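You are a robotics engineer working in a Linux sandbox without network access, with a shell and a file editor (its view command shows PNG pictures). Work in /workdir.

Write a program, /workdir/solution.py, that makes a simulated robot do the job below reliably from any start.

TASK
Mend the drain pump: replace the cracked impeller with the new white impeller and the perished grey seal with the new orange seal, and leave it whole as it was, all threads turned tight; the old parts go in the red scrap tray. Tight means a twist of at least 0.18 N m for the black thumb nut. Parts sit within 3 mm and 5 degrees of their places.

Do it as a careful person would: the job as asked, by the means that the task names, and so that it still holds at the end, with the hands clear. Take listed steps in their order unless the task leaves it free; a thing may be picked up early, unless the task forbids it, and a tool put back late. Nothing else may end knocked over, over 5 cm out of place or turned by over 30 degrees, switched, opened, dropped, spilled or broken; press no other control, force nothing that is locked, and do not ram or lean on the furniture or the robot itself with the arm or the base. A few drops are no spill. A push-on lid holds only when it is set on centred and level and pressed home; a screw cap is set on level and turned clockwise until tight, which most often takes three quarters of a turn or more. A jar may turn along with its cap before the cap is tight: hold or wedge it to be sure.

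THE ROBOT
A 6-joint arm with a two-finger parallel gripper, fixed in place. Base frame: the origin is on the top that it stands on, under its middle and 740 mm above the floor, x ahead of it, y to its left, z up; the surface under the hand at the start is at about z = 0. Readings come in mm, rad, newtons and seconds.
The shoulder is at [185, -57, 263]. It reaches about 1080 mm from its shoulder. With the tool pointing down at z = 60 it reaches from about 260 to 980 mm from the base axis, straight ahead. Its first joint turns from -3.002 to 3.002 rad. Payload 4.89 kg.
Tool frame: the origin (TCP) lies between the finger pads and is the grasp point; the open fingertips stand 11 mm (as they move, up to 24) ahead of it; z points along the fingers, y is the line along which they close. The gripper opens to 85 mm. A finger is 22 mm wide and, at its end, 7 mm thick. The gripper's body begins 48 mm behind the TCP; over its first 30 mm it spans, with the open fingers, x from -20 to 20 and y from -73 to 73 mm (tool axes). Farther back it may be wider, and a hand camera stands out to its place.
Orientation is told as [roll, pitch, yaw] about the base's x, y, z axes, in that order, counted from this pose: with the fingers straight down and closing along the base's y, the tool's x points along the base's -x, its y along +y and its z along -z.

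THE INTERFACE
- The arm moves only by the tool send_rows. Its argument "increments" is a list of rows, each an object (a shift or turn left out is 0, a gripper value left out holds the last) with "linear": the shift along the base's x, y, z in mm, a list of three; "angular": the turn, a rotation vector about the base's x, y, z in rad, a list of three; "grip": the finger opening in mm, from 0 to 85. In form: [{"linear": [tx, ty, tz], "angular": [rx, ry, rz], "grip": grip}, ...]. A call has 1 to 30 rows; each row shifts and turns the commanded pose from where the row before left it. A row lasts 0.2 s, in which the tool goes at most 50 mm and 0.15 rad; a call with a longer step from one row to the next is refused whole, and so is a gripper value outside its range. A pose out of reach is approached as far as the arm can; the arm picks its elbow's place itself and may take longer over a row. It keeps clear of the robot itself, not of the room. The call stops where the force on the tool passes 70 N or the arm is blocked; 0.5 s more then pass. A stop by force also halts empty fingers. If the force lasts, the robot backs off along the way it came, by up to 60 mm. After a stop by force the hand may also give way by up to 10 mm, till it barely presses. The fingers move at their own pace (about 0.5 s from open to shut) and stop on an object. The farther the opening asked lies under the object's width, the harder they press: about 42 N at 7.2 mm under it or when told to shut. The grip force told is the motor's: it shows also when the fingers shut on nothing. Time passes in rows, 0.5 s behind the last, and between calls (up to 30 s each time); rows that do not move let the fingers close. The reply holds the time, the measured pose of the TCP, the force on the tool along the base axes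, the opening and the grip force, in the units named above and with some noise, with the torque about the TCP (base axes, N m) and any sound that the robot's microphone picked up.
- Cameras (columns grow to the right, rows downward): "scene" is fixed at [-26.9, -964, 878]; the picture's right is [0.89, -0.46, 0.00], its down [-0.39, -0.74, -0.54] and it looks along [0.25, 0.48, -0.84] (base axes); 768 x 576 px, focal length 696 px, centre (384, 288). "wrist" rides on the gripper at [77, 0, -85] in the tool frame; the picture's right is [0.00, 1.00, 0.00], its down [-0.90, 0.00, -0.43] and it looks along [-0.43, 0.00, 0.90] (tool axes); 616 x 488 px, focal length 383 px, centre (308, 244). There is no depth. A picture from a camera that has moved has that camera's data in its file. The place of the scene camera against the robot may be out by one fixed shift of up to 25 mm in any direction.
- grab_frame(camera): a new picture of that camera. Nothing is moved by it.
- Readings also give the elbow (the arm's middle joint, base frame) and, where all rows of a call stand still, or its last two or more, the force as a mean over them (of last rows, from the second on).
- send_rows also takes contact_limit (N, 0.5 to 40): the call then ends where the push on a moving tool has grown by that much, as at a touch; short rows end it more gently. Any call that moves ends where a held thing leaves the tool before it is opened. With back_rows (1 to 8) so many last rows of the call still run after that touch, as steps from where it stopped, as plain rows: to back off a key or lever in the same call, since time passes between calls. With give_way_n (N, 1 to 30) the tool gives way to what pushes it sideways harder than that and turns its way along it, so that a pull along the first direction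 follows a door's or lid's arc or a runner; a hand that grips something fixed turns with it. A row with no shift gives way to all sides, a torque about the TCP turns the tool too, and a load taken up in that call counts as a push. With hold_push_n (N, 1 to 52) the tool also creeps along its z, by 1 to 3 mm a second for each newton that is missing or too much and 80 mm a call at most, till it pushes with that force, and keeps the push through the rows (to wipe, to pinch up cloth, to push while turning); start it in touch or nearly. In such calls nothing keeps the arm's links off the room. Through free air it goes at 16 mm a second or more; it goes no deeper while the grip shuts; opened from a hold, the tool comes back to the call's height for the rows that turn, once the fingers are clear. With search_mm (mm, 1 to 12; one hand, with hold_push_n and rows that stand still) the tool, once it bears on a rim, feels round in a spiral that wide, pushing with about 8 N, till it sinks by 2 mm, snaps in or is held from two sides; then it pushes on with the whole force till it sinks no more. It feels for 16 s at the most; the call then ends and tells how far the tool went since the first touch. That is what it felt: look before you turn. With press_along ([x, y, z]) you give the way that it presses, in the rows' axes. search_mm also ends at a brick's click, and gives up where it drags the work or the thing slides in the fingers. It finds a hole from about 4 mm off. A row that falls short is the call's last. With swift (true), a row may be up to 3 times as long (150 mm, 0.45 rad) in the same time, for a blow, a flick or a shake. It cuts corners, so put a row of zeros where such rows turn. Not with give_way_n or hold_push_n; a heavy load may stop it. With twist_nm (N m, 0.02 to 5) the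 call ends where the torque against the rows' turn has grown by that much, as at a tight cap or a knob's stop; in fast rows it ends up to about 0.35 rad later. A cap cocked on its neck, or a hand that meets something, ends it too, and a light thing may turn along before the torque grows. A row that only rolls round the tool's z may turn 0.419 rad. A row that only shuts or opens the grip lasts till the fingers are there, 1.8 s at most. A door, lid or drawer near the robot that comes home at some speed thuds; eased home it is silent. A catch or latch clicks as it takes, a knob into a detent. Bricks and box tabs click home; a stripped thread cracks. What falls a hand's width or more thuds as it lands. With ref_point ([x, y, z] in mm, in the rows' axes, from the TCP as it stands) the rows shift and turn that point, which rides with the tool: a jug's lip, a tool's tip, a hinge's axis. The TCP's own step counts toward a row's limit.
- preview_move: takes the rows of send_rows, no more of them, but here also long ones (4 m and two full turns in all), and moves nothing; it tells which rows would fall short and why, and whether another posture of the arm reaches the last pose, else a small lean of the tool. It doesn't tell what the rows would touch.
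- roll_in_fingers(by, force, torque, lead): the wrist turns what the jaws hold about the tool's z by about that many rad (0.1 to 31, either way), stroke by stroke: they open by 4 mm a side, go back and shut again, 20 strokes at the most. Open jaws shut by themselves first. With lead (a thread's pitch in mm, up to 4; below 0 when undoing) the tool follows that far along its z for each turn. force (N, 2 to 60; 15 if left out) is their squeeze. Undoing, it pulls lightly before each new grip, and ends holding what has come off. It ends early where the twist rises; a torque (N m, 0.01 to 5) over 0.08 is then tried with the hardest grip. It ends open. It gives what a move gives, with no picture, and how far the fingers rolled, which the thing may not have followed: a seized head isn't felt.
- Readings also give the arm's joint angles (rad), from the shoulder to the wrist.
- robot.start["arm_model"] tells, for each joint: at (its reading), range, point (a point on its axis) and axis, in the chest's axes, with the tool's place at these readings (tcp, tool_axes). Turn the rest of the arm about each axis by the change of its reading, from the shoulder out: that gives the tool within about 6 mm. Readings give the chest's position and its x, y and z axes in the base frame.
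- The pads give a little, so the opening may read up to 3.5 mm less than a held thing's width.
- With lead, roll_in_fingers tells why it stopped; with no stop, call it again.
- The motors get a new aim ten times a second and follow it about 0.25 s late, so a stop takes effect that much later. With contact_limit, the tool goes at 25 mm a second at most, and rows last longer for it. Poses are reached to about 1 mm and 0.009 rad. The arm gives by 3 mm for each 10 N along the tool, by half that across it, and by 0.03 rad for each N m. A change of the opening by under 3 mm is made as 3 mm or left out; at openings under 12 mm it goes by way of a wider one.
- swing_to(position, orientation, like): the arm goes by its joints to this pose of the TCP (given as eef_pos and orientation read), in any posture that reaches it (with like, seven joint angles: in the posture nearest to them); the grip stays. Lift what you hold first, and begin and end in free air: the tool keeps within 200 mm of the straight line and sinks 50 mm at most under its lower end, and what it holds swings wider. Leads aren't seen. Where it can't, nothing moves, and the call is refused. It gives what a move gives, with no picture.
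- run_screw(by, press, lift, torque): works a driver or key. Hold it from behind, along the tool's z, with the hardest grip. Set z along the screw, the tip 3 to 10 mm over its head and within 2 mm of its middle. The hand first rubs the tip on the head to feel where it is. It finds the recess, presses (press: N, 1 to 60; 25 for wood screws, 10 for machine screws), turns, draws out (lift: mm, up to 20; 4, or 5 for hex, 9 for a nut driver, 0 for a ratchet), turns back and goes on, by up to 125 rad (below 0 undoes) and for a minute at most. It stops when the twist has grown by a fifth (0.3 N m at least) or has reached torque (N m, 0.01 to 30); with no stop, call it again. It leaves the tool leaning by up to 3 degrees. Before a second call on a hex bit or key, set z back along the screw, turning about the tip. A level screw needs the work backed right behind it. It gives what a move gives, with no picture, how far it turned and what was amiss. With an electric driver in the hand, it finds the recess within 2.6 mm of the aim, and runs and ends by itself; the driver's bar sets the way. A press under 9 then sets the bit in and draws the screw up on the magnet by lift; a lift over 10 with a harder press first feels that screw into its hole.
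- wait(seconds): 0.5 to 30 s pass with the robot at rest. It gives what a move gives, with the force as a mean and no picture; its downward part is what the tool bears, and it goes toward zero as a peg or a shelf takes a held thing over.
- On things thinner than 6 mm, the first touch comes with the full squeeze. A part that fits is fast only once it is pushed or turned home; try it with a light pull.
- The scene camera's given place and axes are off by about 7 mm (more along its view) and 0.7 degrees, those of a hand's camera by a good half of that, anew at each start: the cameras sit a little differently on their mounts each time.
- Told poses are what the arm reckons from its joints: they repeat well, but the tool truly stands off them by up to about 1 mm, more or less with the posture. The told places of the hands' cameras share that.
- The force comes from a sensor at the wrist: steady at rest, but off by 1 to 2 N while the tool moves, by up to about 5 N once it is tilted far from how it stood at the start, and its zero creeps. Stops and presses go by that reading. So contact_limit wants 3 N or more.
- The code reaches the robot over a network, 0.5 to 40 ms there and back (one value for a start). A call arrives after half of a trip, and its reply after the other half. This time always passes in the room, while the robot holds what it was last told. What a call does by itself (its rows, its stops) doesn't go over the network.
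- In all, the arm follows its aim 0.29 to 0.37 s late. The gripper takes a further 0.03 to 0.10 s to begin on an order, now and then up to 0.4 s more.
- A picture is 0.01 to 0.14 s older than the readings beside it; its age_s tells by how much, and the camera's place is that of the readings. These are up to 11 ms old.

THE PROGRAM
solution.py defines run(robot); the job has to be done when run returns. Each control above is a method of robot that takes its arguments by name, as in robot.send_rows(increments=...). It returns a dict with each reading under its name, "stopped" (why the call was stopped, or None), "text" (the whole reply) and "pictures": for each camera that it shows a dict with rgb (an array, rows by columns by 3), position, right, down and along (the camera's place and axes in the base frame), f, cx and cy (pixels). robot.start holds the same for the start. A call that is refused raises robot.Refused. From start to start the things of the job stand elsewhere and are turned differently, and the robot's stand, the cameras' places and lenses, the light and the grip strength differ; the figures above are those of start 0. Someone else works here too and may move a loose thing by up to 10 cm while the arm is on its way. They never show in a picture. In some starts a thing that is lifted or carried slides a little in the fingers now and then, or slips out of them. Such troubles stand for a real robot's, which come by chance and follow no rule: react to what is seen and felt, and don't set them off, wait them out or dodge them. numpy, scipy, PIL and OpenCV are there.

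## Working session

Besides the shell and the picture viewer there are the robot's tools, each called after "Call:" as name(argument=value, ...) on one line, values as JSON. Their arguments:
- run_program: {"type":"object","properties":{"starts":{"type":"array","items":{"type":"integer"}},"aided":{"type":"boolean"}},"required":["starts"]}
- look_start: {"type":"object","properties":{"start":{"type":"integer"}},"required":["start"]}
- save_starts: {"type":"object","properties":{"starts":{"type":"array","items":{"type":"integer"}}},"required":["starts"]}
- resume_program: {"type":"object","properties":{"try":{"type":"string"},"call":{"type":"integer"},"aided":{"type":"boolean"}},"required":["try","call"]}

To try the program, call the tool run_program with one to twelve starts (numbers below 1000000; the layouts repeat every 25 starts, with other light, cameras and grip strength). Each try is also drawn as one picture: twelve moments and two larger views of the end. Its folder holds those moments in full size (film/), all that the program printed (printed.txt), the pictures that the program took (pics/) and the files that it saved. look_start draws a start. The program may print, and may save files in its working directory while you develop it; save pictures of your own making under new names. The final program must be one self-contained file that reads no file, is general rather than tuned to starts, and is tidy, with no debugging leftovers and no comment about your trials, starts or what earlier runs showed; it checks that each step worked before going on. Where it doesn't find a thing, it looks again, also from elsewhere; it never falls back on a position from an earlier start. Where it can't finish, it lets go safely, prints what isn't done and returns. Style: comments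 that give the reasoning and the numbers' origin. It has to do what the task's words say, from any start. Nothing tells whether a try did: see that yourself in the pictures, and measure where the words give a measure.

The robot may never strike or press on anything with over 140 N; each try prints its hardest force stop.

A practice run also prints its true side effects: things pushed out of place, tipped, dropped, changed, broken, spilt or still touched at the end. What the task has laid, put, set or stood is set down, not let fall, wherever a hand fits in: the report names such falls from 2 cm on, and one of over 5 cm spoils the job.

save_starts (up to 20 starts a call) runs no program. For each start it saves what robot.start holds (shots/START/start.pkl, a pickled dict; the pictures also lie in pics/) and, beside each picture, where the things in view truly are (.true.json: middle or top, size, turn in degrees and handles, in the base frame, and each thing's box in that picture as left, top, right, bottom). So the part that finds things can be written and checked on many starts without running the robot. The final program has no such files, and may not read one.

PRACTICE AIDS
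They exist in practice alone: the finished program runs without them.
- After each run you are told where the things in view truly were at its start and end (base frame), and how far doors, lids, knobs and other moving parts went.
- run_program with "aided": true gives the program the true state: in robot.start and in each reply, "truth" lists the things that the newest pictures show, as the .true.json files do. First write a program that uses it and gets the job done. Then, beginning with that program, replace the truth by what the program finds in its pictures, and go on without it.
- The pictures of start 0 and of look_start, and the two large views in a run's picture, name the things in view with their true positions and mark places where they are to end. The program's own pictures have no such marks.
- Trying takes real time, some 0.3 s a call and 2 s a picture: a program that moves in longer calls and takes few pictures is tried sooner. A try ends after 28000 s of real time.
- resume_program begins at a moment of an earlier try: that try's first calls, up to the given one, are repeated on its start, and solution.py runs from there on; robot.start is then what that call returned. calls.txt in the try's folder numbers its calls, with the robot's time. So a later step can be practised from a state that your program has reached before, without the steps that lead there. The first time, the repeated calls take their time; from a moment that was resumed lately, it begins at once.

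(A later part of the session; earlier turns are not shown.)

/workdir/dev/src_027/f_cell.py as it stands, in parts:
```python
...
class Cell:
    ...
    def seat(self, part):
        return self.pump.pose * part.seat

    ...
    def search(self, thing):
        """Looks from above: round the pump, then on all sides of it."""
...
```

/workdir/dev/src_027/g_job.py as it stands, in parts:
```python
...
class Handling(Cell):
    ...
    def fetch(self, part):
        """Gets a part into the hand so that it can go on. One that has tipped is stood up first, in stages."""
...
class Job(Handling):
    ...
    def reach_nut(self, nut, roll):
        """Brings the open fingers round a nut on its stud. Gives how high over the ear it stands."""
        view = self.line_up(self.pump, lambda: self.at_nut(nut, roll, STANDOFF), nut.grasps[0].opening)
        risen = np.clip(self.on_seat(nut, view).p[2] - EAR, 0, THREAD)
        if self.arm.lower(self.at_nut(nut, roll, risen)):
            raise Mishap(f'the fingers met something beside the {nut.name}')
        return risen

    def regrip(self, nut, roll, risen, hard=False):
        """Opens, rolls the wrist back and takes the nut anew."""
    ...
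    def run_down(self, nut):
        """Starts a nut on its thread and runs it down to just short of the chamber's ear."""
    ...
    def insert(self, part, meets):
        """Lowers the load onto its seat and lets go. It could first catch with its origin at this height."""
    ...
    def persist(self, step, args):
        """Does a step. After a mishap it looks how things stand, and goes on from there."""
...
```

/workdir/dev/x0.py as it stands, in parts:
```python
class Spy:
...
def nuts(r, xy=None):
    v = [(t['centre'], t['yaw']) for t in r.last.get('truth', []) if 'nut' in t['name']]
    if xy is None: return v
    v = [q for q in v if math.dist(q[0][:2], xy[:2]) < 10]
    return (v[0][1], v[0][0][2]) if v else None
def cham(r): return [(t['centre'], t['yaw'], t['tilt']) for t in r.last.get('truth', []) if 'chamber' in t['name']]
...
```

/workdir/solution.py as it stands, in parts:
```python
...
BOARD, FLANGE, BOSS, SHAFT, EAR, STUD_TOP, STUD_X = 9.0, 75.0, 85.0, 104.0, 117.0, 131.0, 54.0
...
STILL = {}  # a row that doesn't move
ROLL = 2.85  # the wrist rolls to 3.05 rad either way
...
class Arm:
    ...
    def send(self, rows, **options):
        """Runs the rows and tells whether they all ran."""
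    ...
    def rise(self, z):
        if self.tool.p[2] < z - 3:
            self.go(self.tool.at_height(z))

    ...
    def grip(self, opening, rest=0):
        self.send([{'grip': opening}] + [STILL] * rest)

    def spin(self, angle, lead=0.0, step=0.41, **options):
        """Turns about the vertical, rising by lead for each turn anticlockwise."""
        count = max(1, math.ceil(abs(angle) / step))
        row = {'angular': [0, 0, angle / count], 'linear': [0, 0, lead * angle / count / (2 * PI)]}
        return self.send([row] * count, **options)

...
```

Call:
resume_program(try="025_start25", call=534, aided=true)

```text
start 25: the program ran to its end; ended at 1053 s after 83 calls; force stops 0; side effects: none; picture: runs/029_start25/film.png
truly, at the start (base frame, mm): pump motor middle [246.0, -473.0, 70.0], turned -76.0 degrees; new orange seal middle [366.0, -293.0, 15.0], turned -47.0 degrees; grey pump chamber middle [233.0, -476.0, 110.0], turned -76.0 degrees; new white impeller middle [128.0, -357.0, 21.0], turned -79.0 degrees; black thumb nut middle [233.0, -420.0, 126.0], turned -76.0 degrees; black thumb nut middle [259.0, -525.0, 126.0], turned -76.0 degrees; tray top [192.0, -734.0, 13.0], turned -94.0 degrees; red scrap tray middle [192.0, -734.0, 23.0], turned -94.0 degrees
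truly, at the end (base frame, mm): pump motor middle [246.0, -472.0, 70.0], turned -76.0 degrees; new orange seal middle [246.0, -473.0, 81.0], turned 178.0 degrees; grey pump chamber middle [232.0, -471.0, 110.0], turned -93.0 degrees; new white impeller middle [246.0, -472.0, 100.0], turned -76.0 degrees; black thumb nut middle [233.0, -420.0, 126.0], turned 135.0 degrees; black thumb nut middle [259.0, -525.0, 126.0], turned -172.0 degrees; cracked impeller middle [189.0, -773.0, 25.0], turned -90.0 degrees; perished grey seal middle [195.0, -705.0, 19.0], turned 28.0 degrees; tray top [192.0, -734.0, 13.0], turned -94.0 degrees; pump repair board middle [257.0, -528.0, 5.0], turned -94.0 degrees; red scrap tray middle [192.0, -734.0, 23.0], turned -94.0 degrees; drain pump leaflet middle [527.0, -518.0, 133.0], turned -94.0 degrees
[([232.0, -471.0, 110.0], -93.0, 0)]
step       roll  110.8 nut (98.0, 126.0) Tz  0.60 T [0.06, -0.06] F [ 0.6 -0.3  0.6] g26.8  [([232.0, -471.0, 110.0], -93.0, 0)]
step       roll  115.7 nut (98.0, 126.0) Tz  0.49 T [0.11, -0.03] F [-0.2 -0.3  0.4] g26.8  [([232.0, -471.0, 110.0], -93.0, 0)]
step       roll  120.5 nut (98.0, 126.0) Tz  0.39 T [0.0, -0.01] F [-0.3 -0.3  0.6] g26.8  [([232.0, -471.0, 110.0], -93.0, 0)]
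back       roll  115.8 nut (103.0, 126.0) Tz -0.21 T [-0.28, -0.04] F [-0.3  0.6  0.5] g26.8  [([232.0, -471.0, 110.0], -93.0, 0)]
back       roll  110.0 nut (108.0, 126.0) Tz -0.19 T [-0.29, 0.0] F [-0.1 -0.5 -0.1] g26.8  [([232.0, -471.0, 110.0], -93.0, 0)]
back       roll  104.3 nut (114.0, 126.0) Tz -0.16 T [0.18, -0.01] F [-0.1  1.8  0.1] g26.8  [([232.0, -471.0, 110.0], -93.0, 0)]
back       roll   98.5 nut (119.0, 126.0) Tz -0.17 T [0.09, -0.09] F [ 0.  -2.1  0.2] g26.8  [([232.0, -471.0, 110.0], -93.0, 0)]
back       roll   92.6 nut (125.0, 126.0) Tz -0.11 T [0.33, -0.03] F [-0.2  1.2  0.2] g26.8  [([232.0, -471.0, 110.0], -93.0, 0)]
back       roll   87.1 nut (130.0, 126.0) Tz -0.08 T [0.32, 0.01] F [ 0.2 -0.7  0.4] g26.8  [([232.0, -471.0, 110.0], -93.0, 0)]
back       roll   81.5 nut (136.0, 126.0) Tz -0.04 T [0.1, 0.01] F [-0.2  2.   0.6] g26.8  [([232.0, -471.0, 110.0], -93.0, 0)]
back       roll   75.5 nut (142.0, 126.0) Tz -0.12 T [-0.04, -0.04] F [-0.1 -0.2  0.6] g26.8  [([232.0, -471.0, 110.0], -93.0, 0)]
back       roll   70.0 nut (147.0, 126.0) Tz -0.10 T [0.09, -0.04] F [-0.1 -0.2 -0.1] g26.8  [([232.0, -471.0, 110.0], -93.0, 0)]
back       roll   64.0 nut (153.0, 126.0) Tz -0.07 T [-0.11, -0.01] F [ 0.1 -0.2  0. ] g26.8  [([232.0, -471.0, 110.0], -93.0, 0)]
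back       roll   58.1 nut (159.0, 126.0) Tz  0.02 T [-0.01, 0.0] F [0.1 0.1 0.2] g26.8  [([232.0, -471.0, 110.0], -93.0, 0)]
back       roll   52.6 nut (165.0, 126.0) Tz -0.06 T [0.03, -0.09] F [-0.7  0.7  3.3] g26.8  [([232.0, -471.0, 110.0], -93.0, 0)]
back       roll   47.1 nut (170.0, 126.0) Tz -0.05 T [0.03, -0.03] F [-0.3  0.6  3.2] g26.8  [([232.0, -471.0, 110.0], -93.0, 0)]
back       roll   41.1 nut (176.0, 126.0) Tz -0.06 T [0.01, -0.03] F [-0.2  0.7  3.4] g26.8  [([232.0, -471.0, 110.0], -93.0, 0)]
back       roll   35.4 nut (-178.0, 126.0) Tz -0.07 T [0.06, -0.04] F [-0.1  0.4  3.4] g26.8  [([232.0, -471.0, 110.0], -93.0, 0)]
back       roll   29.9 nut (-172.0, 126.0) Tz -0.07 T [0.03, -0.06] F [-0.5  0.4  3.1] g26.8  [([232.0, -471.0, 110.0], -93.0, 0)]
```

```bash
cd /workdir && cut -c1-110 runs/029_start25/printed.txt | sed 's/\[(\[.*//' | head -52
```

```text
B          roll -163.3 nut (45.0, 127.0) Tz  0.04 T [0.01, -0.01] F [ 0.8 -0.2  0.5] g26.8  
lim 0.05   roll -129.0 nut (11.0, 126.0) Tz  0.05 T [0.06, -0.04] F [-0.3 -0.2  0.4] g26.8  
lim 0.05   roll  -94.8 nut (-23.0, 126.0) Tz  0.03 T [0.1, -0.02] F [-0.1 -0.6  0.5] g26.8  
lim 0.05   roll  -60.3 nut (-58.0, 126.0) Tz  0.05 T [0.07, 0.01] F [-0.1 -0.8 -0.4] g26.8  
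lim 0.05   roll  -25.7 nut (-93.0, 126.0) Tz  0.06 T [0.01, -0.04] F [-0.3 -0.5 -3.3] g26.8  
lim 0.05   roll    8.8 nut (-127.0, 126.0) Tz  0.04 T [-0.04, -0.07] F [-0.5 -0.1 -3.5] g26.8  
   rest    roll    8.8 nut (-127.0, 126.0) Tz  0.06 T [-0.01, -0.05] F [-0.3 -0.4 -3.4] g26.8  
lim 0.08   roll   43.1 nut (-161.0, 126.0) Tz  0.06 T [0.08, -0.07] F [-0.5 -0.9 -3.6] g26.8  
lim 0.08   roll   68.0 nut (174.0, 126.0) Tz  0.03 T [0.14, -0.06] F [-0.5  0.7  0.2] g26.8 in row 23: the t [
   rest    roll   68.0 nut (174.0, 126.0) Tz  0.03 T [0.13, -0.08] F [-0.4 -0.2  0.9] g26.8  
lim 0.11   roll   69.4 nut (172.0, 126.0) Tz -0.01 T [0.05, -0.03] F [-0.3 -0.1  1. ] g26.8 in row 3: the to [
   rest    roll   69.3 nut (172.0, 126.0) Tz  0.03 T [0.05, -0.08] F [-0.5 -0.3  0.3] g26.8  
lim 0.14   roll   72.4 nut (169.0, 126.0) Tz  0.00 T [0.08, -0.01] F [ 0.  -0.5  0.2] g26.8 in row 4: the to [
   rest    roll   72.3 nut (169.0, 126.0) Tz  0.01 T [0.1, -0.01] F [-0.  -0.6  0.3] g26.8  
lim 0.17   roll   81.6 nut (160.0, 126.0) Tz -0.07 T [0.0, -0.04] F [-0.1  0.   0.1] g26.8 in row 10: the t [(
   rest    roll   81.4 nut (160.0, 126.0) Tz  0.01 T [-0.01, 0.01] F [-0.1  0.2  0.3] g26.8  
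lim 0.20   roll   82.6 nut (159.0, 126.0) Tz  0.00 T [-0.01, -0.01] F [-0.2  0.4  0.6] g26.8 in row 3: the to 
   rest    roll   82.5 nut (159.0, 126.0) Tz  0.03 T [-0.01, -0.04] F [-0.2  0.   0.2] g26.8  
lim 0.23   roll   83.9 nut (158.0, 126.0) Tz  0.00 T [0.01, -0.04] F [-0.3  0.1  0.2] g26.8 in row 3: the to [
   rest    roll   83.9 nut (158.0, 126.0) Tz  0.00 T [0.02, -0.02] F [-0.  -0.   0.3] g26.8  
lim 0.26   roll   85.4 nut (156.0, 126.0) Tz -0.02 T [0.05, -0.02] F [ 0.  -0.3  0.6] g26.8 in row 4: the to [
   rest    roll   85.3 nut (156.0, 126.0) Tz  0.05 T [0.03, -0.02] F [-0.1 -0.3  0.6] g26.8  
lim 0.30   roll   87.2 nut (155.0, 126.0) Tz -0.11 T [0.04, 0.0] F [ 0.1 -0.3  0.1] g26.8 in row 4: the to 
   rest    roll   86.8 nut (155.0, 126.0) Tz  0.02 T [0.04, 0.01] F [ 0.  -0.2  0.2] g26.8  
lim 0.35   roll  102.3 nut (140.0, 126.0) Tz -0.06 T [0.01, -0.01] F [ 0.3 -0.6  0. ] g26.8 in row 15: the t [
   rest    roll  102.0 nut (140.0, 126.0) Tz  0.00 T [0.02, -0.04] F [-0.3 -0.2  0.2] g26.8  
lim 0.40   roll  108.0 nut (134.0, 126.0) Tz -0.09 T [0.01, -0.04] F [-0.4 -0.4  0.3] g26.8 in row 7: the to [
   rest    roll  107.7 nut (135.0, 126.0) Tz -0.02 T [0.01, -0.05] F [-0.3 -0.3  0.4] g26.8  
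A          roll -163.1 nut (-47.0, 127.0) Tz  0.03 T [0.02, -0.08] F [ 2.3 -0.9  1. ] g26.8  
A          roll   20.2 nut (130.0, 126.0) Tz  0.22 T [0.03, -0.04] F [ 3.  -4.6  0.4] g26.8  
step       roll   24.9 nut (125.0, 126.0) Tz  0.23 T [0.09, 0.05] F [-0.3 -3.4  0.6] g26.8  
step       roll   29.4 nut (121.0, 126.0) Tz  0.22 T [0.11, -0.07] F [-0.5 -2.9  0. ] g26.8  
step       roll   33.8 nut (116.0, 126.0) Tz  0.27 T [0.14, 0.24] F [ 0.6 -3.6  0.4] g26.8  
step       roll   38.3 nut (112.0, 126.0) Tz  0.30 T [0.11, 0.07] F [ 0.4 -4.4  0.4] g26.8  
step       roll   43.1 nut (107.0, 126.0) Tz  0.30 T [-0.01, 0.02] F [ 0.1 -4.   0.2] g26.8  
step       roll   47.3 nut (103.0, 126.0) Tz  0.29 T [-0.02, 0.03] F [ 0.  -4.3  0. ] g26.8  
step       roll   52.0 nut (99.0, 126.0) Tz  0.35 T [0.13, 0.0] F [ 0.1 -4.   0.2] g26.8  
step       roll   56.3 nut (98.0, 126.0) Tz  0.48 T [0.01, -0.09] F [-0.9  0.   0.5] g26.8  
step       roll   60.8 nut (98.0, 126.0) Tz  0.39 T [-0.03, -0.02] F [-0.4  0.5  0. ] g26.8  
step       roll   65.8 nut (98.0, 126.0) Tz  0.25 T [0.1, 0.01] F [-0.1  0.1  1.1] g26.8  
step       roll   70.4 nut (98.0, 126.0) Tz  0.20 T [-0.02, -0.05] F [-0.3  0.2  0.3] g26.4  
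step       roll   74.6 nut (98.0, 126.0) Tz  0.49 T [0.08, -0.01] F [-0.4  0.2  1.2] g26.0  
step       roll   78.5 nut (98.0, 126.0) Tz  0.69 T [-0.15, -0.09] F [ 2.4 -1.1  0.5] g26.4  
step       roll   83.6 nut (98.0, 126.0) Tz  0.52 T [0.0, 0.0] F [-0.3  1.1  1.7] g26.8  
step       roll   88.4 nut (98.0, 126.0) Tz  0.25 T [-0.29, -0.01] F [-1.1  0.   0.3] g26.8  
step       roll   93.2 nut (98.0, 126.0) Tz  0.28 T [-0.11, -0.01] F [ 0.2 -0.6  0. ] g26.8  
step       roll   97.9 nut (98.0, 126.0) Tz  0.18 T [0.16, -0.05] F [-0.3 -0.2  0.5] g26.4  
step       roll  102.2 nut (98.0, 126.0) Tz  0.24 T [-0.07, -0.04] F [-0.2 -0.5  0.6] g26.0  
step       roll  106.5 nut (98.0, 126.0) Tz  0.59 T [0.09, -0.03] F [-0.1 -0.5  0.4] g26.4  
step       roll  110.8 nut (98.0, 126.0) Tz  0.60 T [0.06, -0.06] F [ 0.6 -0.3  0.6] g26.8  
step       roll  115.7 nut (98.0, 126.0) Tz  0.49 T [0.11, -0.03] F [-0.2 -0.3  0.4] g26.8  
step       roll  120.5 nut (98.0, 126.0) Tz  0.39 T [0.0, -0.01] F [-0.3 -0.3  0.6] g26.8  
```

```bash
cd /workdir && cat > dev/x2.py <<'E'
def curve(r, arm, xy, step, n, top=0.45, tag=''):
    out = []
    for k in range(n):
        if abs(arm.roll - step) > 2.95: break
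        arm.spin(step, 1.0, 0.06)
        q = nuts(r, xy); out.append('%s:%.2f' % (q and int(q[0]), arm.twist))
        if arm.twist > top: break
    print(tag, 'z', q and q[1], ' '.join(out), cham(r), flush=True)
    return arm.twist > top
def run(robot):
    cv2.setNumThreads(1)
    r = Spy(robot); job = Job(r); arm = job.arm
    job.persist(job.calibrate, ())
    for i, nut in enumerate(job.nuts):
        xy = job.seat(nut).p
        job.reach_nut(nut, 1.5); print('zero', arm.twist, nuts(r, xy))
        job.regrip(nut, 1.5, 0, hard=True); arm.send([STILL] * 10); print('gripped', arm.twist, nuts(r, xy))
        curve(r, arm, xy, 0.09, 20, tag='orig %d back' % i)
        curve(r, arm, xy, -0.09, 32, tag='orig %d fwd' % i)
        arm.grip(38)
        job.persist(job.put_aside, (nut,))
    job.persist(job.put_aside, (job.chamber,))
    nut = job.nuts[0]; xy = job.seat(nut).p
    job.tried = []; job.fetch(nut); job.insert(nut, STUD_TOP); print('placed', nuts(r, xy))
    job.run_down(nut); print('run down', nuts(r, xy))
    for k in range(3):
        job.regrip(nut, -ROLL, -0.5 - 0.5 * k, hard=True); arm.send([STILL] * 10)
        if k == 0: arm.spin(-2.0, 1.0, 0.2)
        if curve(r, arm, xy, -0.09, 70, tag='bare fwd'): break
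    curve(r, arm, xy, 0.09, 20, tag='bare back')
    arm.grip(38); arm.rise(220)
E
cat src/[a-g]_*.py dev/x0.py dev/x2.py > solution.py; python3 -m pyflakes solution.py
```

```text
python3.13: No module named pyflakes
```

Call:
run_program(starts=[0,1,2,3], aided=true)

```text
start 0: the program ran to its end; ended at 613 s after 412 calls; force stops 0; side effects: none; picture: runs/030_start0/film.png
truly, at the start (base frame, mm): pump motor middle [246.0, -473.0, 70.0], turned -76.0 degrees; new orange seal middle [366.0, -293.0, 15.0], turned -47.0 degrees; grey pump chamber middle [233.0, -476.0, 110.0], turned -76.0 degrees; new white impeller middle [128.0, -357.0, 21.0], turned -79.0 degrees; black thumb nut middle [233.0, -420.0, 126.0], turned -76.0 degrees; black thumb nut middle [259.0, -525.0, 126.0], turned -76.0 degrees; tray top [192.0, -734.0, 13.0], turned -94.0 degrees
truly, at the end (base frame, mm): pump motor middle [246.0, -472.0, 70.0], turned -76.0 degrees; new orange seal middle [366.0, -293.0, 15.0], turned -47.0 degrees; grey pump chamber middle [514.0, -201.0, 35.0], turned 0.0 degrees; new white impeller middle [128.0, -356.0, 21.0], turned -79.0 degrees; black thumb nut middle [354.0, -396.0, 18.0], turned -114.0 degrees; black thumb nut middle [259.0, -525.0, 126.0], turned 146.0 degrees; cracked impeller middle [246.0, -472.0, 100.0], turned -76.0 degrees; perished grey seal middle [246.0, -472.0, 81.0], turned -76.0 degrees; tray top [192.0, -734.0, 13.0], turned -94.0 degrees; pump repair board middle [257.0, -528.0, 5.0], turned -94.0 degrees; drain pump leaflet middle [527.0, -518.0, 133.0], turned -94.0 degrees; red scrap tray middle [192.0, -734.0, 23.0], turned -94.0 degrees
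zero 0.04 (-76.0, 126.0)
gripped -0.03 (-76.0, 126.0)
orig 0 back z 126.0 -71:-0.09 -66:-0.06 -61:-0.04 -56:-0.05 -51:-0.03 -45:-0.05 -40:-0.01 -35:-0.03 -30:-0.02 -25:-0.01 -19:-0.02 -14:-0.02 -9:-0.02 -4:-0.02 1:-0.04 6:-0.02 12:-0.02 17:-0.01 22:0.00 27:-0.03 [([233.0, -476.0, 110.0], -76.0, 0)]
orig 0 fwd z 126.0 22:0.03 17:0.02 12:0.04 7:0.02 2:0.04 -4:0.03 -9:0.03 -14:0.04 -19:0.04 -24:0.02 -29:0.03 -34:0.04 -39:0.05 -45:0.03 -50:0.06 -55:0.03 -60:0.09 -65:0.11 -70:0.09 -75:0.19 -79:0.21 -82:0.25 -82:0.19 -85:0.30 -89:0.40 -93:0.47 [([233.0, -476.0, 110.0], -76.0, 0)]
zero 0.0 (-76.0, 126.0)
gripped -0.02 (-76.0, 126.0)
orig 1 back z 126.0 -71:-0.01 -66:-0.03 -61:0.00 -56:-0.02 -51:-0.03 -45:-0.01 -40:-0.04 -35:0.00 -30:-0.02 -24:-0.01 -20:-0.01 -14:-0.02 -9:-0.01 -4:0.00 1:-0.01 7:-0.02 12:-0.03 17:-0.02 22:-0.02 27:-0.03 [([233.0, -476.0, 110.0], -76.0, 0)]
orig 1 fwd z 126.0 22:0.04 17:0.03 12:0.03 7:0.03 1:0.03 -4:0.05 -9:0.04 -14:0.02 -19:0.06 -24:0.03 -30:0.02 -35:0.02 -40:0.04 -45:0.03 -50:0.04 -55:0.05 -60:0.04 -66:0.03 -71:0.05 -76:0.03 -81:0.04 -86:0.04 -91:0.04 -96:0.03 -101:0.03 -107:0.04 -112:0.04 -117:0.04 -122:0.04 -127:0.03 -133:0.04 -138:0.02 [([233.0, -475.0, 111.0], -75.0, 1)]
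placed (61.0, 132.0)
run down (-98.0, 127.0)
bare fwd z 126.0 142:0.04 137:0.04 132:0.05 127:0.05 122:0.05 116:0.04 111:0.03 106:0.01 101:0.04 96:0.04 91:0.04 85:0.03 80:0.04 75:0.03 71:0.04 66:0.10 61:0.16 56:0.20 51:0.25 46:0.23 44:0.26 44:0.21 44:0.49 [([514.0, -201.0, 35.0], 0.0, 0)]
bare back z 126.0 48:-0.25 53:-0.20 58:-0.17 63:-0.10 69:-0.06 74:-0.01 79:0.00 84:-0.01 90:-0.01 95:-0.01 100:-0.02 105:-0.01 110:0.00 115:-0.01 121:-0.01 126:-0.03 131:-0.01 136:0.02 141:0.00 146:-0.01 [([514.0, -201.0, 35.0], 0.0, 0)]

start 1: the program ran to its end; ended at 649 s after 454 calls; force stops 0; side effects: none; picture: runs/030_start1/film.png
truly, at the start (base frame, mm): pump motor middle [267.0, -441.0, 70.0], turned -72.0 degrees; new orange seal middle [396.0, -329.0, 15.0], turned 28.0 degrees; grey pump chamber middle [254.0, -445.0, 110.0], turned -72.0 degrees; new white impeller middle [286.0, -195.0, 21.0], turned 70.0 degrees; black thumb nut middle [250.0, -390.0, 126.0], turned -72.0 degrees; black thumb nut middle [284.0, -492.0, 126.0], turned -72.0 degrees; tray top [298.0, -694.0, 13.0], turned -85.0 degrees; drain pump leaflet middle [593.0, -406.0, 133.0], turned -85.0 degrees; pump repair board middle [329.0, -481.0, 5.0], turned -85.0 degrees
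truly, at the end (base frame, mm): pump motor middle [266.0, -441.0, 70.0], turned -72.0 degrees; new orange seal middle [396.0, -329.0, 15.0], turned 28.0 degrees; grey pump chamber middle [94.0, -602.0, 35.0], turned -90.0 degrees; new white impeller middle [286.0, -195.0, 21.0], turned 70.0 degrees; black thumb nut middle [402.0, -429.0, 18.0], turned -23.0 degrees; black thumb nut middle [283.0, -492.0, 126.0], turned 116.0 degrees; cracked impeller middle [266.0, -441.0, 100.0], turned -72.0 degrees; perished grey seal middle [266.0, -441.0, 81.0], turned -72.0 degrees; tray top [297.0, -694.0, 13.0], turned -85.0 degrees; pump repair board middle [329.0, -481.0, 5.0], turned -85.0 degrees; red scrap tray middle [297.0, -694.0, 23.0], turned -85.0 degrees; drain pump leaflet middle [593.0, -406.0, 133.0], turned -85.0 degrees
zero 0.0 (-72.0, 126.0)
gripped -0.04 (-72.0, 126.0)
orig 0 back z 126.0 -67:-0.12 -61:-0.06 -56:-0.05 -51:-0.06 -46:-0.04 -40:-0.04 -35:-0.05 -30:-0.03 -25:-0.02 -20:-0.03 -15:-0.04 -10:-0.04 -4:-0.04 1:-0.04 6:-0.03 11:-0.03 16:-0.04 22:-0.04 27:-0.03 32:-0.03 [([254.0, -445.0, 110.0], -72.0, 0)]
orig 0 fwd z 126.0 27:0.02 22:0.02 17:0.01 12:0.01 7:0.02 1:0.00 -4:0.01 -9:0.02 -14:0.00 -19:0.01 -24:0.03 -29:0.01 -34:0.02 -40:0.03 -45:0.02 -50:0.04 -55:0.02 -60:0.07 -65:0.06 -69:0.09 -74:0.19 -74:0.12 -77:0.24 -81:0.29 -85:0.31 -90:0.39 -94:0.48 [([254.0, -445.0, 110.0], -72.0, 0)]
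zero -0.01 (-72.0, 126.0)
gripped -0.03 (-72.0, 126.0)
orig 1 back z 126.0 -67:-0.04 -61:-0.05 -56:-0.04 -51:-0.03 -46:-0.04 -40:-0.02 -35:-0.01 -30:-0.03 -25:-0.04 -20:-0.02 -14:-0.04 -9:-0.05 -4:-0.04 1:0.00 6:-0.01 12:-0.03 17:-0.03 22:-0.01 27:-0.03 33:-0.03 [([254.0, -445.0, 110.0], -72.0, 0)]
orig 1 fwd z 126.0 28:0.00 22:0.00 17:0.00 12:0.01 7:0.00 2:-0.01 -3:0.00 -9:0.01 -14:-0.01 -19:0.00 -24:-0.01 -29:0.02 -34:0.01 -39:0.01 -44:0.01 -49:0.01 -55:0.01 -60:0.02 -65:0.03 -70:0.02 -75:0.01 -80:0.02 -85:0.02 -90:0.02 -95:0.02 -100:0.02 -105:0.02 -110:0.02 -115:0.01 -121:0.02 -126:0.01 -131:0.02 [([254.0, -445.0, 111.0], -71.0, 1)]
placed (17.0, 132.0)
run down (-176.0, 127.0)
bare fwd z 127.0 66:-0.01 61:-0.02 56:0.00 51:-0.02 46:0.00 41:-0.02 36:0.00 31:0.01 26:0.01 21:0.00 15:0.02 10:0.01 6:0.01 0:0.00 -5:0.00 -10:0.01 -15:0.00 -20:0.02 -25:0.02 -30:0.01 -35:0.01 -41:0.02 -46:0.01 -51:-0.01 -56:-0.02 -61:0.00 -66:0.01 -71:0.00 -76:0.00 -81:-0.04 -86:-0.02 -91:0.02 -97:0.00 -102:0.02 -107:0.02 -112:0.01 -117:0.01 -122:0.01 -127:0.01 -132:0.01 -138:0.00 -143:0.01 [([94.0, -602.0, 35.0], -90.0, 0)]
bare fwd z 126.0 -148:0.01 -153:0.01 -158:0.01 -163:0.01 -168:0.01 -173:0.01 -179:0.00 176:0.01 171:0.01 166:0.00 161:0.00 156:0.00 151:0.00 146:0.02 141:0.01 136:0.00 131:0.01 125:-0.01 120:0.02 115:0.00 110:0.02 105:0.01 100:-0.03 94:0.01 89:0.02 84:0.01 79:0.01 74:0.02 68:0.01 63:0.02 58:-0.01 53:0.02 48:-0.02 43:0.04 38:0.04 33:0.13 28:0.13 23:0.21 18:0.21 16:0.58 [([94.0, -602.0, 35.0], -90.0, 0)]
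bare back z 126.0 19:-0.25 24:-0.19 28:-0.15 34:-0.12 38:-0.08 44:-0.05 49:-0.04 54:0.01 59:-0.06 64:-0.03 69:-0.04 75:-0.02 80:-0.03 85:-0.04 90:-0.04 95:-0.05 101:-0.03 106:-0.02 111:-0.03 116:-0.03 [([94.0, -602.0, 35.0], -90.0, 0)]

start 2: the program ran to its end; ended at 639 s after 469 calls; force stops 0; side effects: none; picture: runs/030_start2/film.png
truly, at the start (base frame, mm): pump motor middle [292.0, -550.0, 70.0], turned -60.0 degrees; new orange seal middle [335.0, -393.0, 15.0], turned -142.0 degrees; grey pump chamber middle [280.0, -557.0, 110.0], turned -60.0 degrees; new white impeller middle [215.0, -262.0, 21.0], turned -56.0 degrees; black thumb nut middle [265.0, -504.0, 126.0], turned -60.0 degrees; black thumb nut middle [319.0, -597.0, 126.0], turned -60.0 degrees; tray top [240.0, -754.0, 13.0], turned -91.0 degrees
truly, at the end (base frame, mm): pump motor middle [292.0, -550.0, 70.0], turned -60.0 degrees; new orange seal middle [335.0, -393.0, 15.0], turned -142.0 degrees; grey pump chamber middle [380.0, -271.0, 44.0], turned 0.0 degrees; new white impeller middle [215.0, -262.0, 21.0], turned -56.0 degrees; black thumb nut middle [381.0, -683.0, 18.0], turned 91.0 degrees; black thumb nut middle [320.0, -597.0, 126.0], turned 172.0 degrees; cracked impeller middle [292.0, -550.0, 100.0], turned -60.0 degrees; perished grey seal middle [292.0, -550.0, 81.0], turned -60.0 degrees; tray top [240.0, -754.0, 13.0], turned -91.0 degrees; pump repair board middle [294.0, -545.0, 5.0], turned -91.0 degrees; red scrap tray middle [240.0, -754.0, 23.0], turned -91.0 degrees; drain pump leaflet middle [575.0, -490.0, 133.0], turned -92.0 degrees
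zero 0.02 (-60.0, 126.0)
gripped -0.01 (-60.0, 126.0)
orig 0 back z 126.0 -55:-0.13 -50:-0.08 -45:-0.03 -40:-0.05 -34:-0.03 -29:-0.04 -24:-0.03 -19:-0.02 -14:-0.02 -9:-0.04 -4:-0.03 2:-0.02 7:-0.03 12:-0.02 17:-0.03 23:-0.02 28:-0.03 33:-0.02 38:-0.04 43:-0.03 [([280.0, -557.0, 110.0], -60.0, 0)]
orig 0 fwd z 126.0 38:0.02 33:0.04 28:0.01 23:0.03 18:0.02 13:0.02 7:0.02 2:0.03 -3:0.03 -8:0.04 -13:0.02 -18:0.03 -24:0.03 -29:0.03 -34:0.06 -39:0.06 -44:0.09 -49:0.10 -54:0.16 -59:0.20 -64:0.18 -69:0.27 -74:0.36 -78:0.42 -82:0.54 [([281.0, -557.0, 110.0], -60.0, 0)]
zero 0.0 (-60.0, 126.0)
gripped 0.02 (-61.0, 126.0)
orig 1 back z 126.0 -56:-0.02 -51:-0.01 -46:0.00 -41:-0.02 -36:-0.01 -30:-0.01 -25:0.00 -20:-0.01 -15:-0.01 -10:-0.02 -5:-0.02 0:-0.01 5:-0.02 10:-0.01 15:-0.03 21:-0.03 26:-0.01 31:0.01 36:0.00 41:-0.01 [([280.0, -557.0, 110.0], -60.0, 0)]
orig 1 fwd z 126.0 36:0.03 31:0.01 26:0.04 20:0.01 15:0.02 10:0.03 5:0.03 0:0.02 -5:0.02 -11:0.00 -16:0.02 -21:0.02 -26:0.03 -31:0.01 -36:0.03 -42:-0.01 -47:0.00 -52:0.02 -57:0.04 -62:0.03 -67:0.03 -72:-0.01 -78:0.02 -83:0.02 -88:0.02 -93:0.02 -98:0.03 -103:0.03 -108:0.01 -114:0.03 -119:-0.01 -124:0.03 [([280.0, -557.0, 111.0], -59.0, 1)]
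placed (74.0, 132.0)
run down (-123.0, 127.0)
bare fwd z 127.0 118:0.03 113:0.03 108:0.04 102:0.02 97:0.03 92:0.01 87:0.01 82:0.03 77:0.03 72:0.03 67:0.01 62:0.01 57:0.02 51:0.00 46:0.03 41:0.02 36:0.03 31:0.01 26:0.03 21:0.03 16:0.02 10:0.02 5:0.02 0:0.02 -5:0.03 -10:0.01 -15:0.03 -20:0.01 -26:0.01 -30:0.02 -36:0.02 -41:0.04 -45:0.01 -51:0.00 -56:0.03 -61:0.01 -66:0.02 -71:0.02 -76:0.01 -81:0.02 -86:0.04 -91:0.03 [([380.0, -271.0, 44.0], 0.0, 0)]
bare fwd z 126.0 -96:0.02 -101:0.02 -106:0.04 -111:0.04 -117:0.03 -122:0.04 -127:0.04 -132:0.02 -137:0.04 -142:0.04 -147:0.05 -152:0.02 -158:-0.01 -163:0.03 -168:0.01 -172:0.03 -177:0.02 177:0.06 172:0.03 167:0.04 162:-0.01 157:0.03 152:0.04 147:0.01 142:0.02 137:0.03 132:0.03 127:0.03 122:0.03 117:0.03 112:0.02 107:0.04 102:0.04 97:0.06 92:0.10 87:0.14 82:0.20 81:0.16 77:0.24 72:0.27 72:0.44 72:0.54 [([380.0, -271.0, 44.0], 0.0, 0)]
bare back z 126.0 76:-0.24 81:-0.21 85:-0.13 90:-0.09 96:-0.07 101:-0.02 106:0.00 111:0.02 116:0.00 121:-0.02 126:-0.02 131:-0.01 137:-0.03 142:-0.01 147:0.00 152:0.00 157:0.00 162:-0.02 167:-0.01 172:0.00 [([380.0, -271.0, 44.0], 0.0, 0)]

start 3: the program ran to its end; ended at 600 s after 393 calls; force stops 0; side effects: none; picture: runs/030_start3/film.png
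truly, at the start (base frame, mm): pump motor middle [266.0, -504.0, 70.0], turned -108.0 degrees; new orange seal middle [340.0, -340.0, 15.0], turned -110.0 degrees; grey pump chamber middle [253.0, -500.0, 110.0], turned -108.0 degrees; new white impeller middle [190.0, -361.0, 21.0], turned -116.0 degrees; black thumb nut middle [283.0, -452.0, 126.0], turned -108.0 degrees; black thumb nut middle [250.0, -555.0, 126.0], turned -108.0 degrees; tray top [216.0, -738.0, 13.0], turned -94.0 degrees
truly, at the end (base frame, mm): pump motor middle [266.0, -503.0, 70.0], turned -108.0 degrees; new orange seal middle [341.0, -339.0, 15.0], turned -110.0 degrees; grey pump chamber middle [32.0, -552.0, 35.0], turned -90.0 degrees; new white impeller middle [191.0, -361.0, 21.0], turned -116.0 degrees; black thumb nut middle [102.0, -431.0, 9.0], turned -120.0 degrees; black thumb nut middle [250.0, -555.0, 126.0], turned -111.0 degrees; cracked impeller middle [266.0, -503.0, 100.0], turned -108.0 degrees; perished grey seal middle [266.0, -503.0, 81.0], turned -108.0 degrees; tray top [216.0, -738.0, 13.0], turned -94.0 degrees; pump repair board middle [282.0, -532.0, 5.0], turned -94.0 degrees; red scrap tray middle [216.0, -738.0, 23.0], turned -94.0 degrees; drain pump leaflet middle [552.0, -531.0, 133.0], turned -94.0 degrees
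zero 0.0 (-108.0, 126.0)
gripped 0.0 (-108.0, 126.0)
orig 0 back z 126.0 -103:-0.11 -98:-0.08 -92:-0.06 -87:-0.05 -82:-0.01 -77:-0.03 -72:-0.04 -67:-0.02 -61:-0.03 -56:-0.02 -51:-0.02 -46:-0.03 -41:-0.03 -36:-0.03 -30:-0.02 -25:-0.02 -20:-0.03 -15:-0.04 -10:-0.02 -4:-0.03 [([253.0, -500.0, 110.0], -108.0, 0)]
orig 0 fwd z 126.0 -9:0.03 -14:0.01 -19:0.03 -25:0.03 -30:0.03 -35:0.03 -40:0.04 -45:0.02 -50:0.04 -56:0.03 -61:0.04 -66:0.04 -71:0.04 -76:0.04 -81:0.05 -87:0.06 -91:0.06 -97:0.07 -102:0.10 -106:0.17 -111:0.22 -114:0.18 -114:0.16 -116:0.32 -120:0.38 -124:0.47 [([253.0, -500.0, 110.0], -108.0, 0)]
zero 0.01 (-108.0, 126.0)
gripped 0.01 (-108.0, 126.0)
orig 1 back z 126.0 -103:-0.03 -98:-0.03 -92:-0.03 -87:-0.03 -82:-0.03 -77:-0.02 -72:-0.03 -67:-0.02 -61:-0.02 -56:-0.03 -51:-0.03 -46:-0.02 -41:-0.02 -35:-0.03 -30:-0.03 -25:-0.03 -20:-0.01 -15:-0.03 -10:-0.03 -5:-0.04 [([253.0, -500.0, 110.0], -108.0, 0)]
orig 1 fwd z 126.0 -10:0.03 -15:0.02 -20:0.04 -25:0.02 -30:0.02 -35:0.02 -40:0.02 -46:0.02 -51:0.02 -56:0.03 -61:0.02 -66:0.03 -71:0.04 -76:0.02 -82:0.03 -87:0.04 -92:0.03 -97:0.03 -102:0.03 -107:0.03 -113:0.04 -118:0.04 -123:0.03 -128:0.03 -133:0.04 -139:0.03 -144:0.03 -149:0.03 -154:0.04 -159:0.03 -164:0.01 -169:0.04 [([254.0, -499.0, 111.0], -107.0, 1)]
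placed (150.0, 132.0)
run down (-10.0, 127.0)
bare fwd z 126.0 -130:-0.01 -135:0.02 -140:0.01 -145:0.01 -150:0.02 -155:0.03 -160:0.02 -165:-0.03 -170:0.03 -176:0.03 180:0.02 175:0.03 169:0.10 165:0.14 160:0.19 155:0.23 150:0.24 148:0.22 148:0.11 148:0.47 [([32.0, -552.0, 35.0], -90.0, 0)]
bare back z 126.0 152:-0.26 157:-0.23 162:-0.18 167:-0.13 172:-0.07 178:-0.04 -177:-0.04 -172:-0.04 -167:-0.04 -162:-0.03 -157:-0.04 -152:-0.05 -147:-0.01 -141:0.00 -136:-0.03 -131:-0.04 -126:-0.02 -121:-0.04 -116:-0.05 -111:-0.04 [([32.0, -552.0, 35.0], -90.0, 0)]
```

```bash
cd /workdir && cat > /tmp/st4.py <<'E'
import re,glob,sys,math
for d in sorted(glob.glob('/workdir/runs/'+sys.argv[1])):
    try: L=open(d+'/log.txt').read().split('\n')
    except: continue
    out={}; cur=None; j=None
    for l in L:
        m=re.search(r'> (run_down|wrench|inspect|put_on) ?(first|second)?',l)
        if m:
            cur=m[2] if m[1] in('run_down','wrench') else None
            if m[1]=='run_down': out[cur]=[0]
            elif cur: out[cur].append(out[cur][-1])
        m=re.search(r'\. \d+r .* j(-?[\d.]+)',l)
        if m:
            if cur and 'twist_nm' in l: out[cur][-1]+=math.degrees(float(m[1])-j)
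            j=float(m[1])
    print(d[-11:].ljust(11),' | '.join(k+' '+' '.join('%5.0f'%(x-2160) for x in v) for k,v in out.items()))
E
python3 /tmp/st4.py '022*'; python3 /tmp/st4.py '02[67]*'
```

```text
022_start15 first -2160
022_start17 first  -200    36    39    43 | second  -199   -14    17    25
022_start18 first  -527    69    71    73 | second  -526  -141   -11     1
022_start19 first  -200    39    63    64    89   116 | second  -200   -27   -27    -6    10    40
022_start20 first  -526    65    73    81    83    85 | second  -527  -527  -527  -226   -23   -19
022_start21 first  -526    86    88    90 | second  -526   -58     8    13
022_start22 first -2160
022_start23 first  -526    42    58    76 | second  -199   -25    22    53
022_start24 first  -527    38    40    43 | second  -199   -32    41    49
/022_start3 first  -527    69    97    98 | second  -526   -69   -12    12
/022_start8 first  -199    32    33    34 | second  -200    -3    17    31
/022_start9 first  -201    40    41    59 | second  -200   -23     1     5
026_start25 first  -200    45    46    48 | second  -200   -71    10    12
026_start32 first  -200    72    73    74 | second  -528  -152   -48   -29
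026_start33 first  -199    40    64    64 | second  -199   -39     7     9
026_start34 first  -199    40    41    42 | second  -201   -33     5    18
026_start35 first  -202    45    46    48 | second  -526   -53     8    10
026_start36 first  -200    56    57    58 | second  -526   -49   -23    -9
026_start38 first  -200    38    72    74 | second  -200   -45     5    12
026_start39 first  -200    39    52    67 | second  -200   -48    10    16
026_start41 first  -199    40    41    42 | second  -200   -34     9    29
026_start42 first  -200    38    49    62 | second  -200   -33     9    22
026_start43 first  -199    45    48    50 | second  -200   -55    -9     1
026_start44 first  -200    44    45    47 | second  -200   -54    -7    11
027_start45 first  -200    45    46    48 | second  -200   -59     9    13
027_start46 first  -199    41    42    43 | second  -200   -16    14    63
027_start48 first  -200    38    40    56 | second  -202   -39     5     6
027_start49 first  -200    39    41    42 | second  -200   -23    12    14
027_start50 first  -200    48    55    62 | second  -528   -61    -3    35
027_start51 first  -199    41    41    69 | second  -200   -25    17    20
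027_start52 first  -201    37    38    48 | second  -201   -37    10    23
027_start53 first  -200    46    46    48 | second  -200   -23     7    21
027_start54 first  -199    58    58    60 | second  -526   -37     1    14
027_start55 first  -200    38    39    40 | second  -201   -32    10    23
027_start56 first  -202    77    80    85 | second  -527   -97     2     5
027_start57 first  -200    42    43    44 | second  -199   -14    -2    40
```

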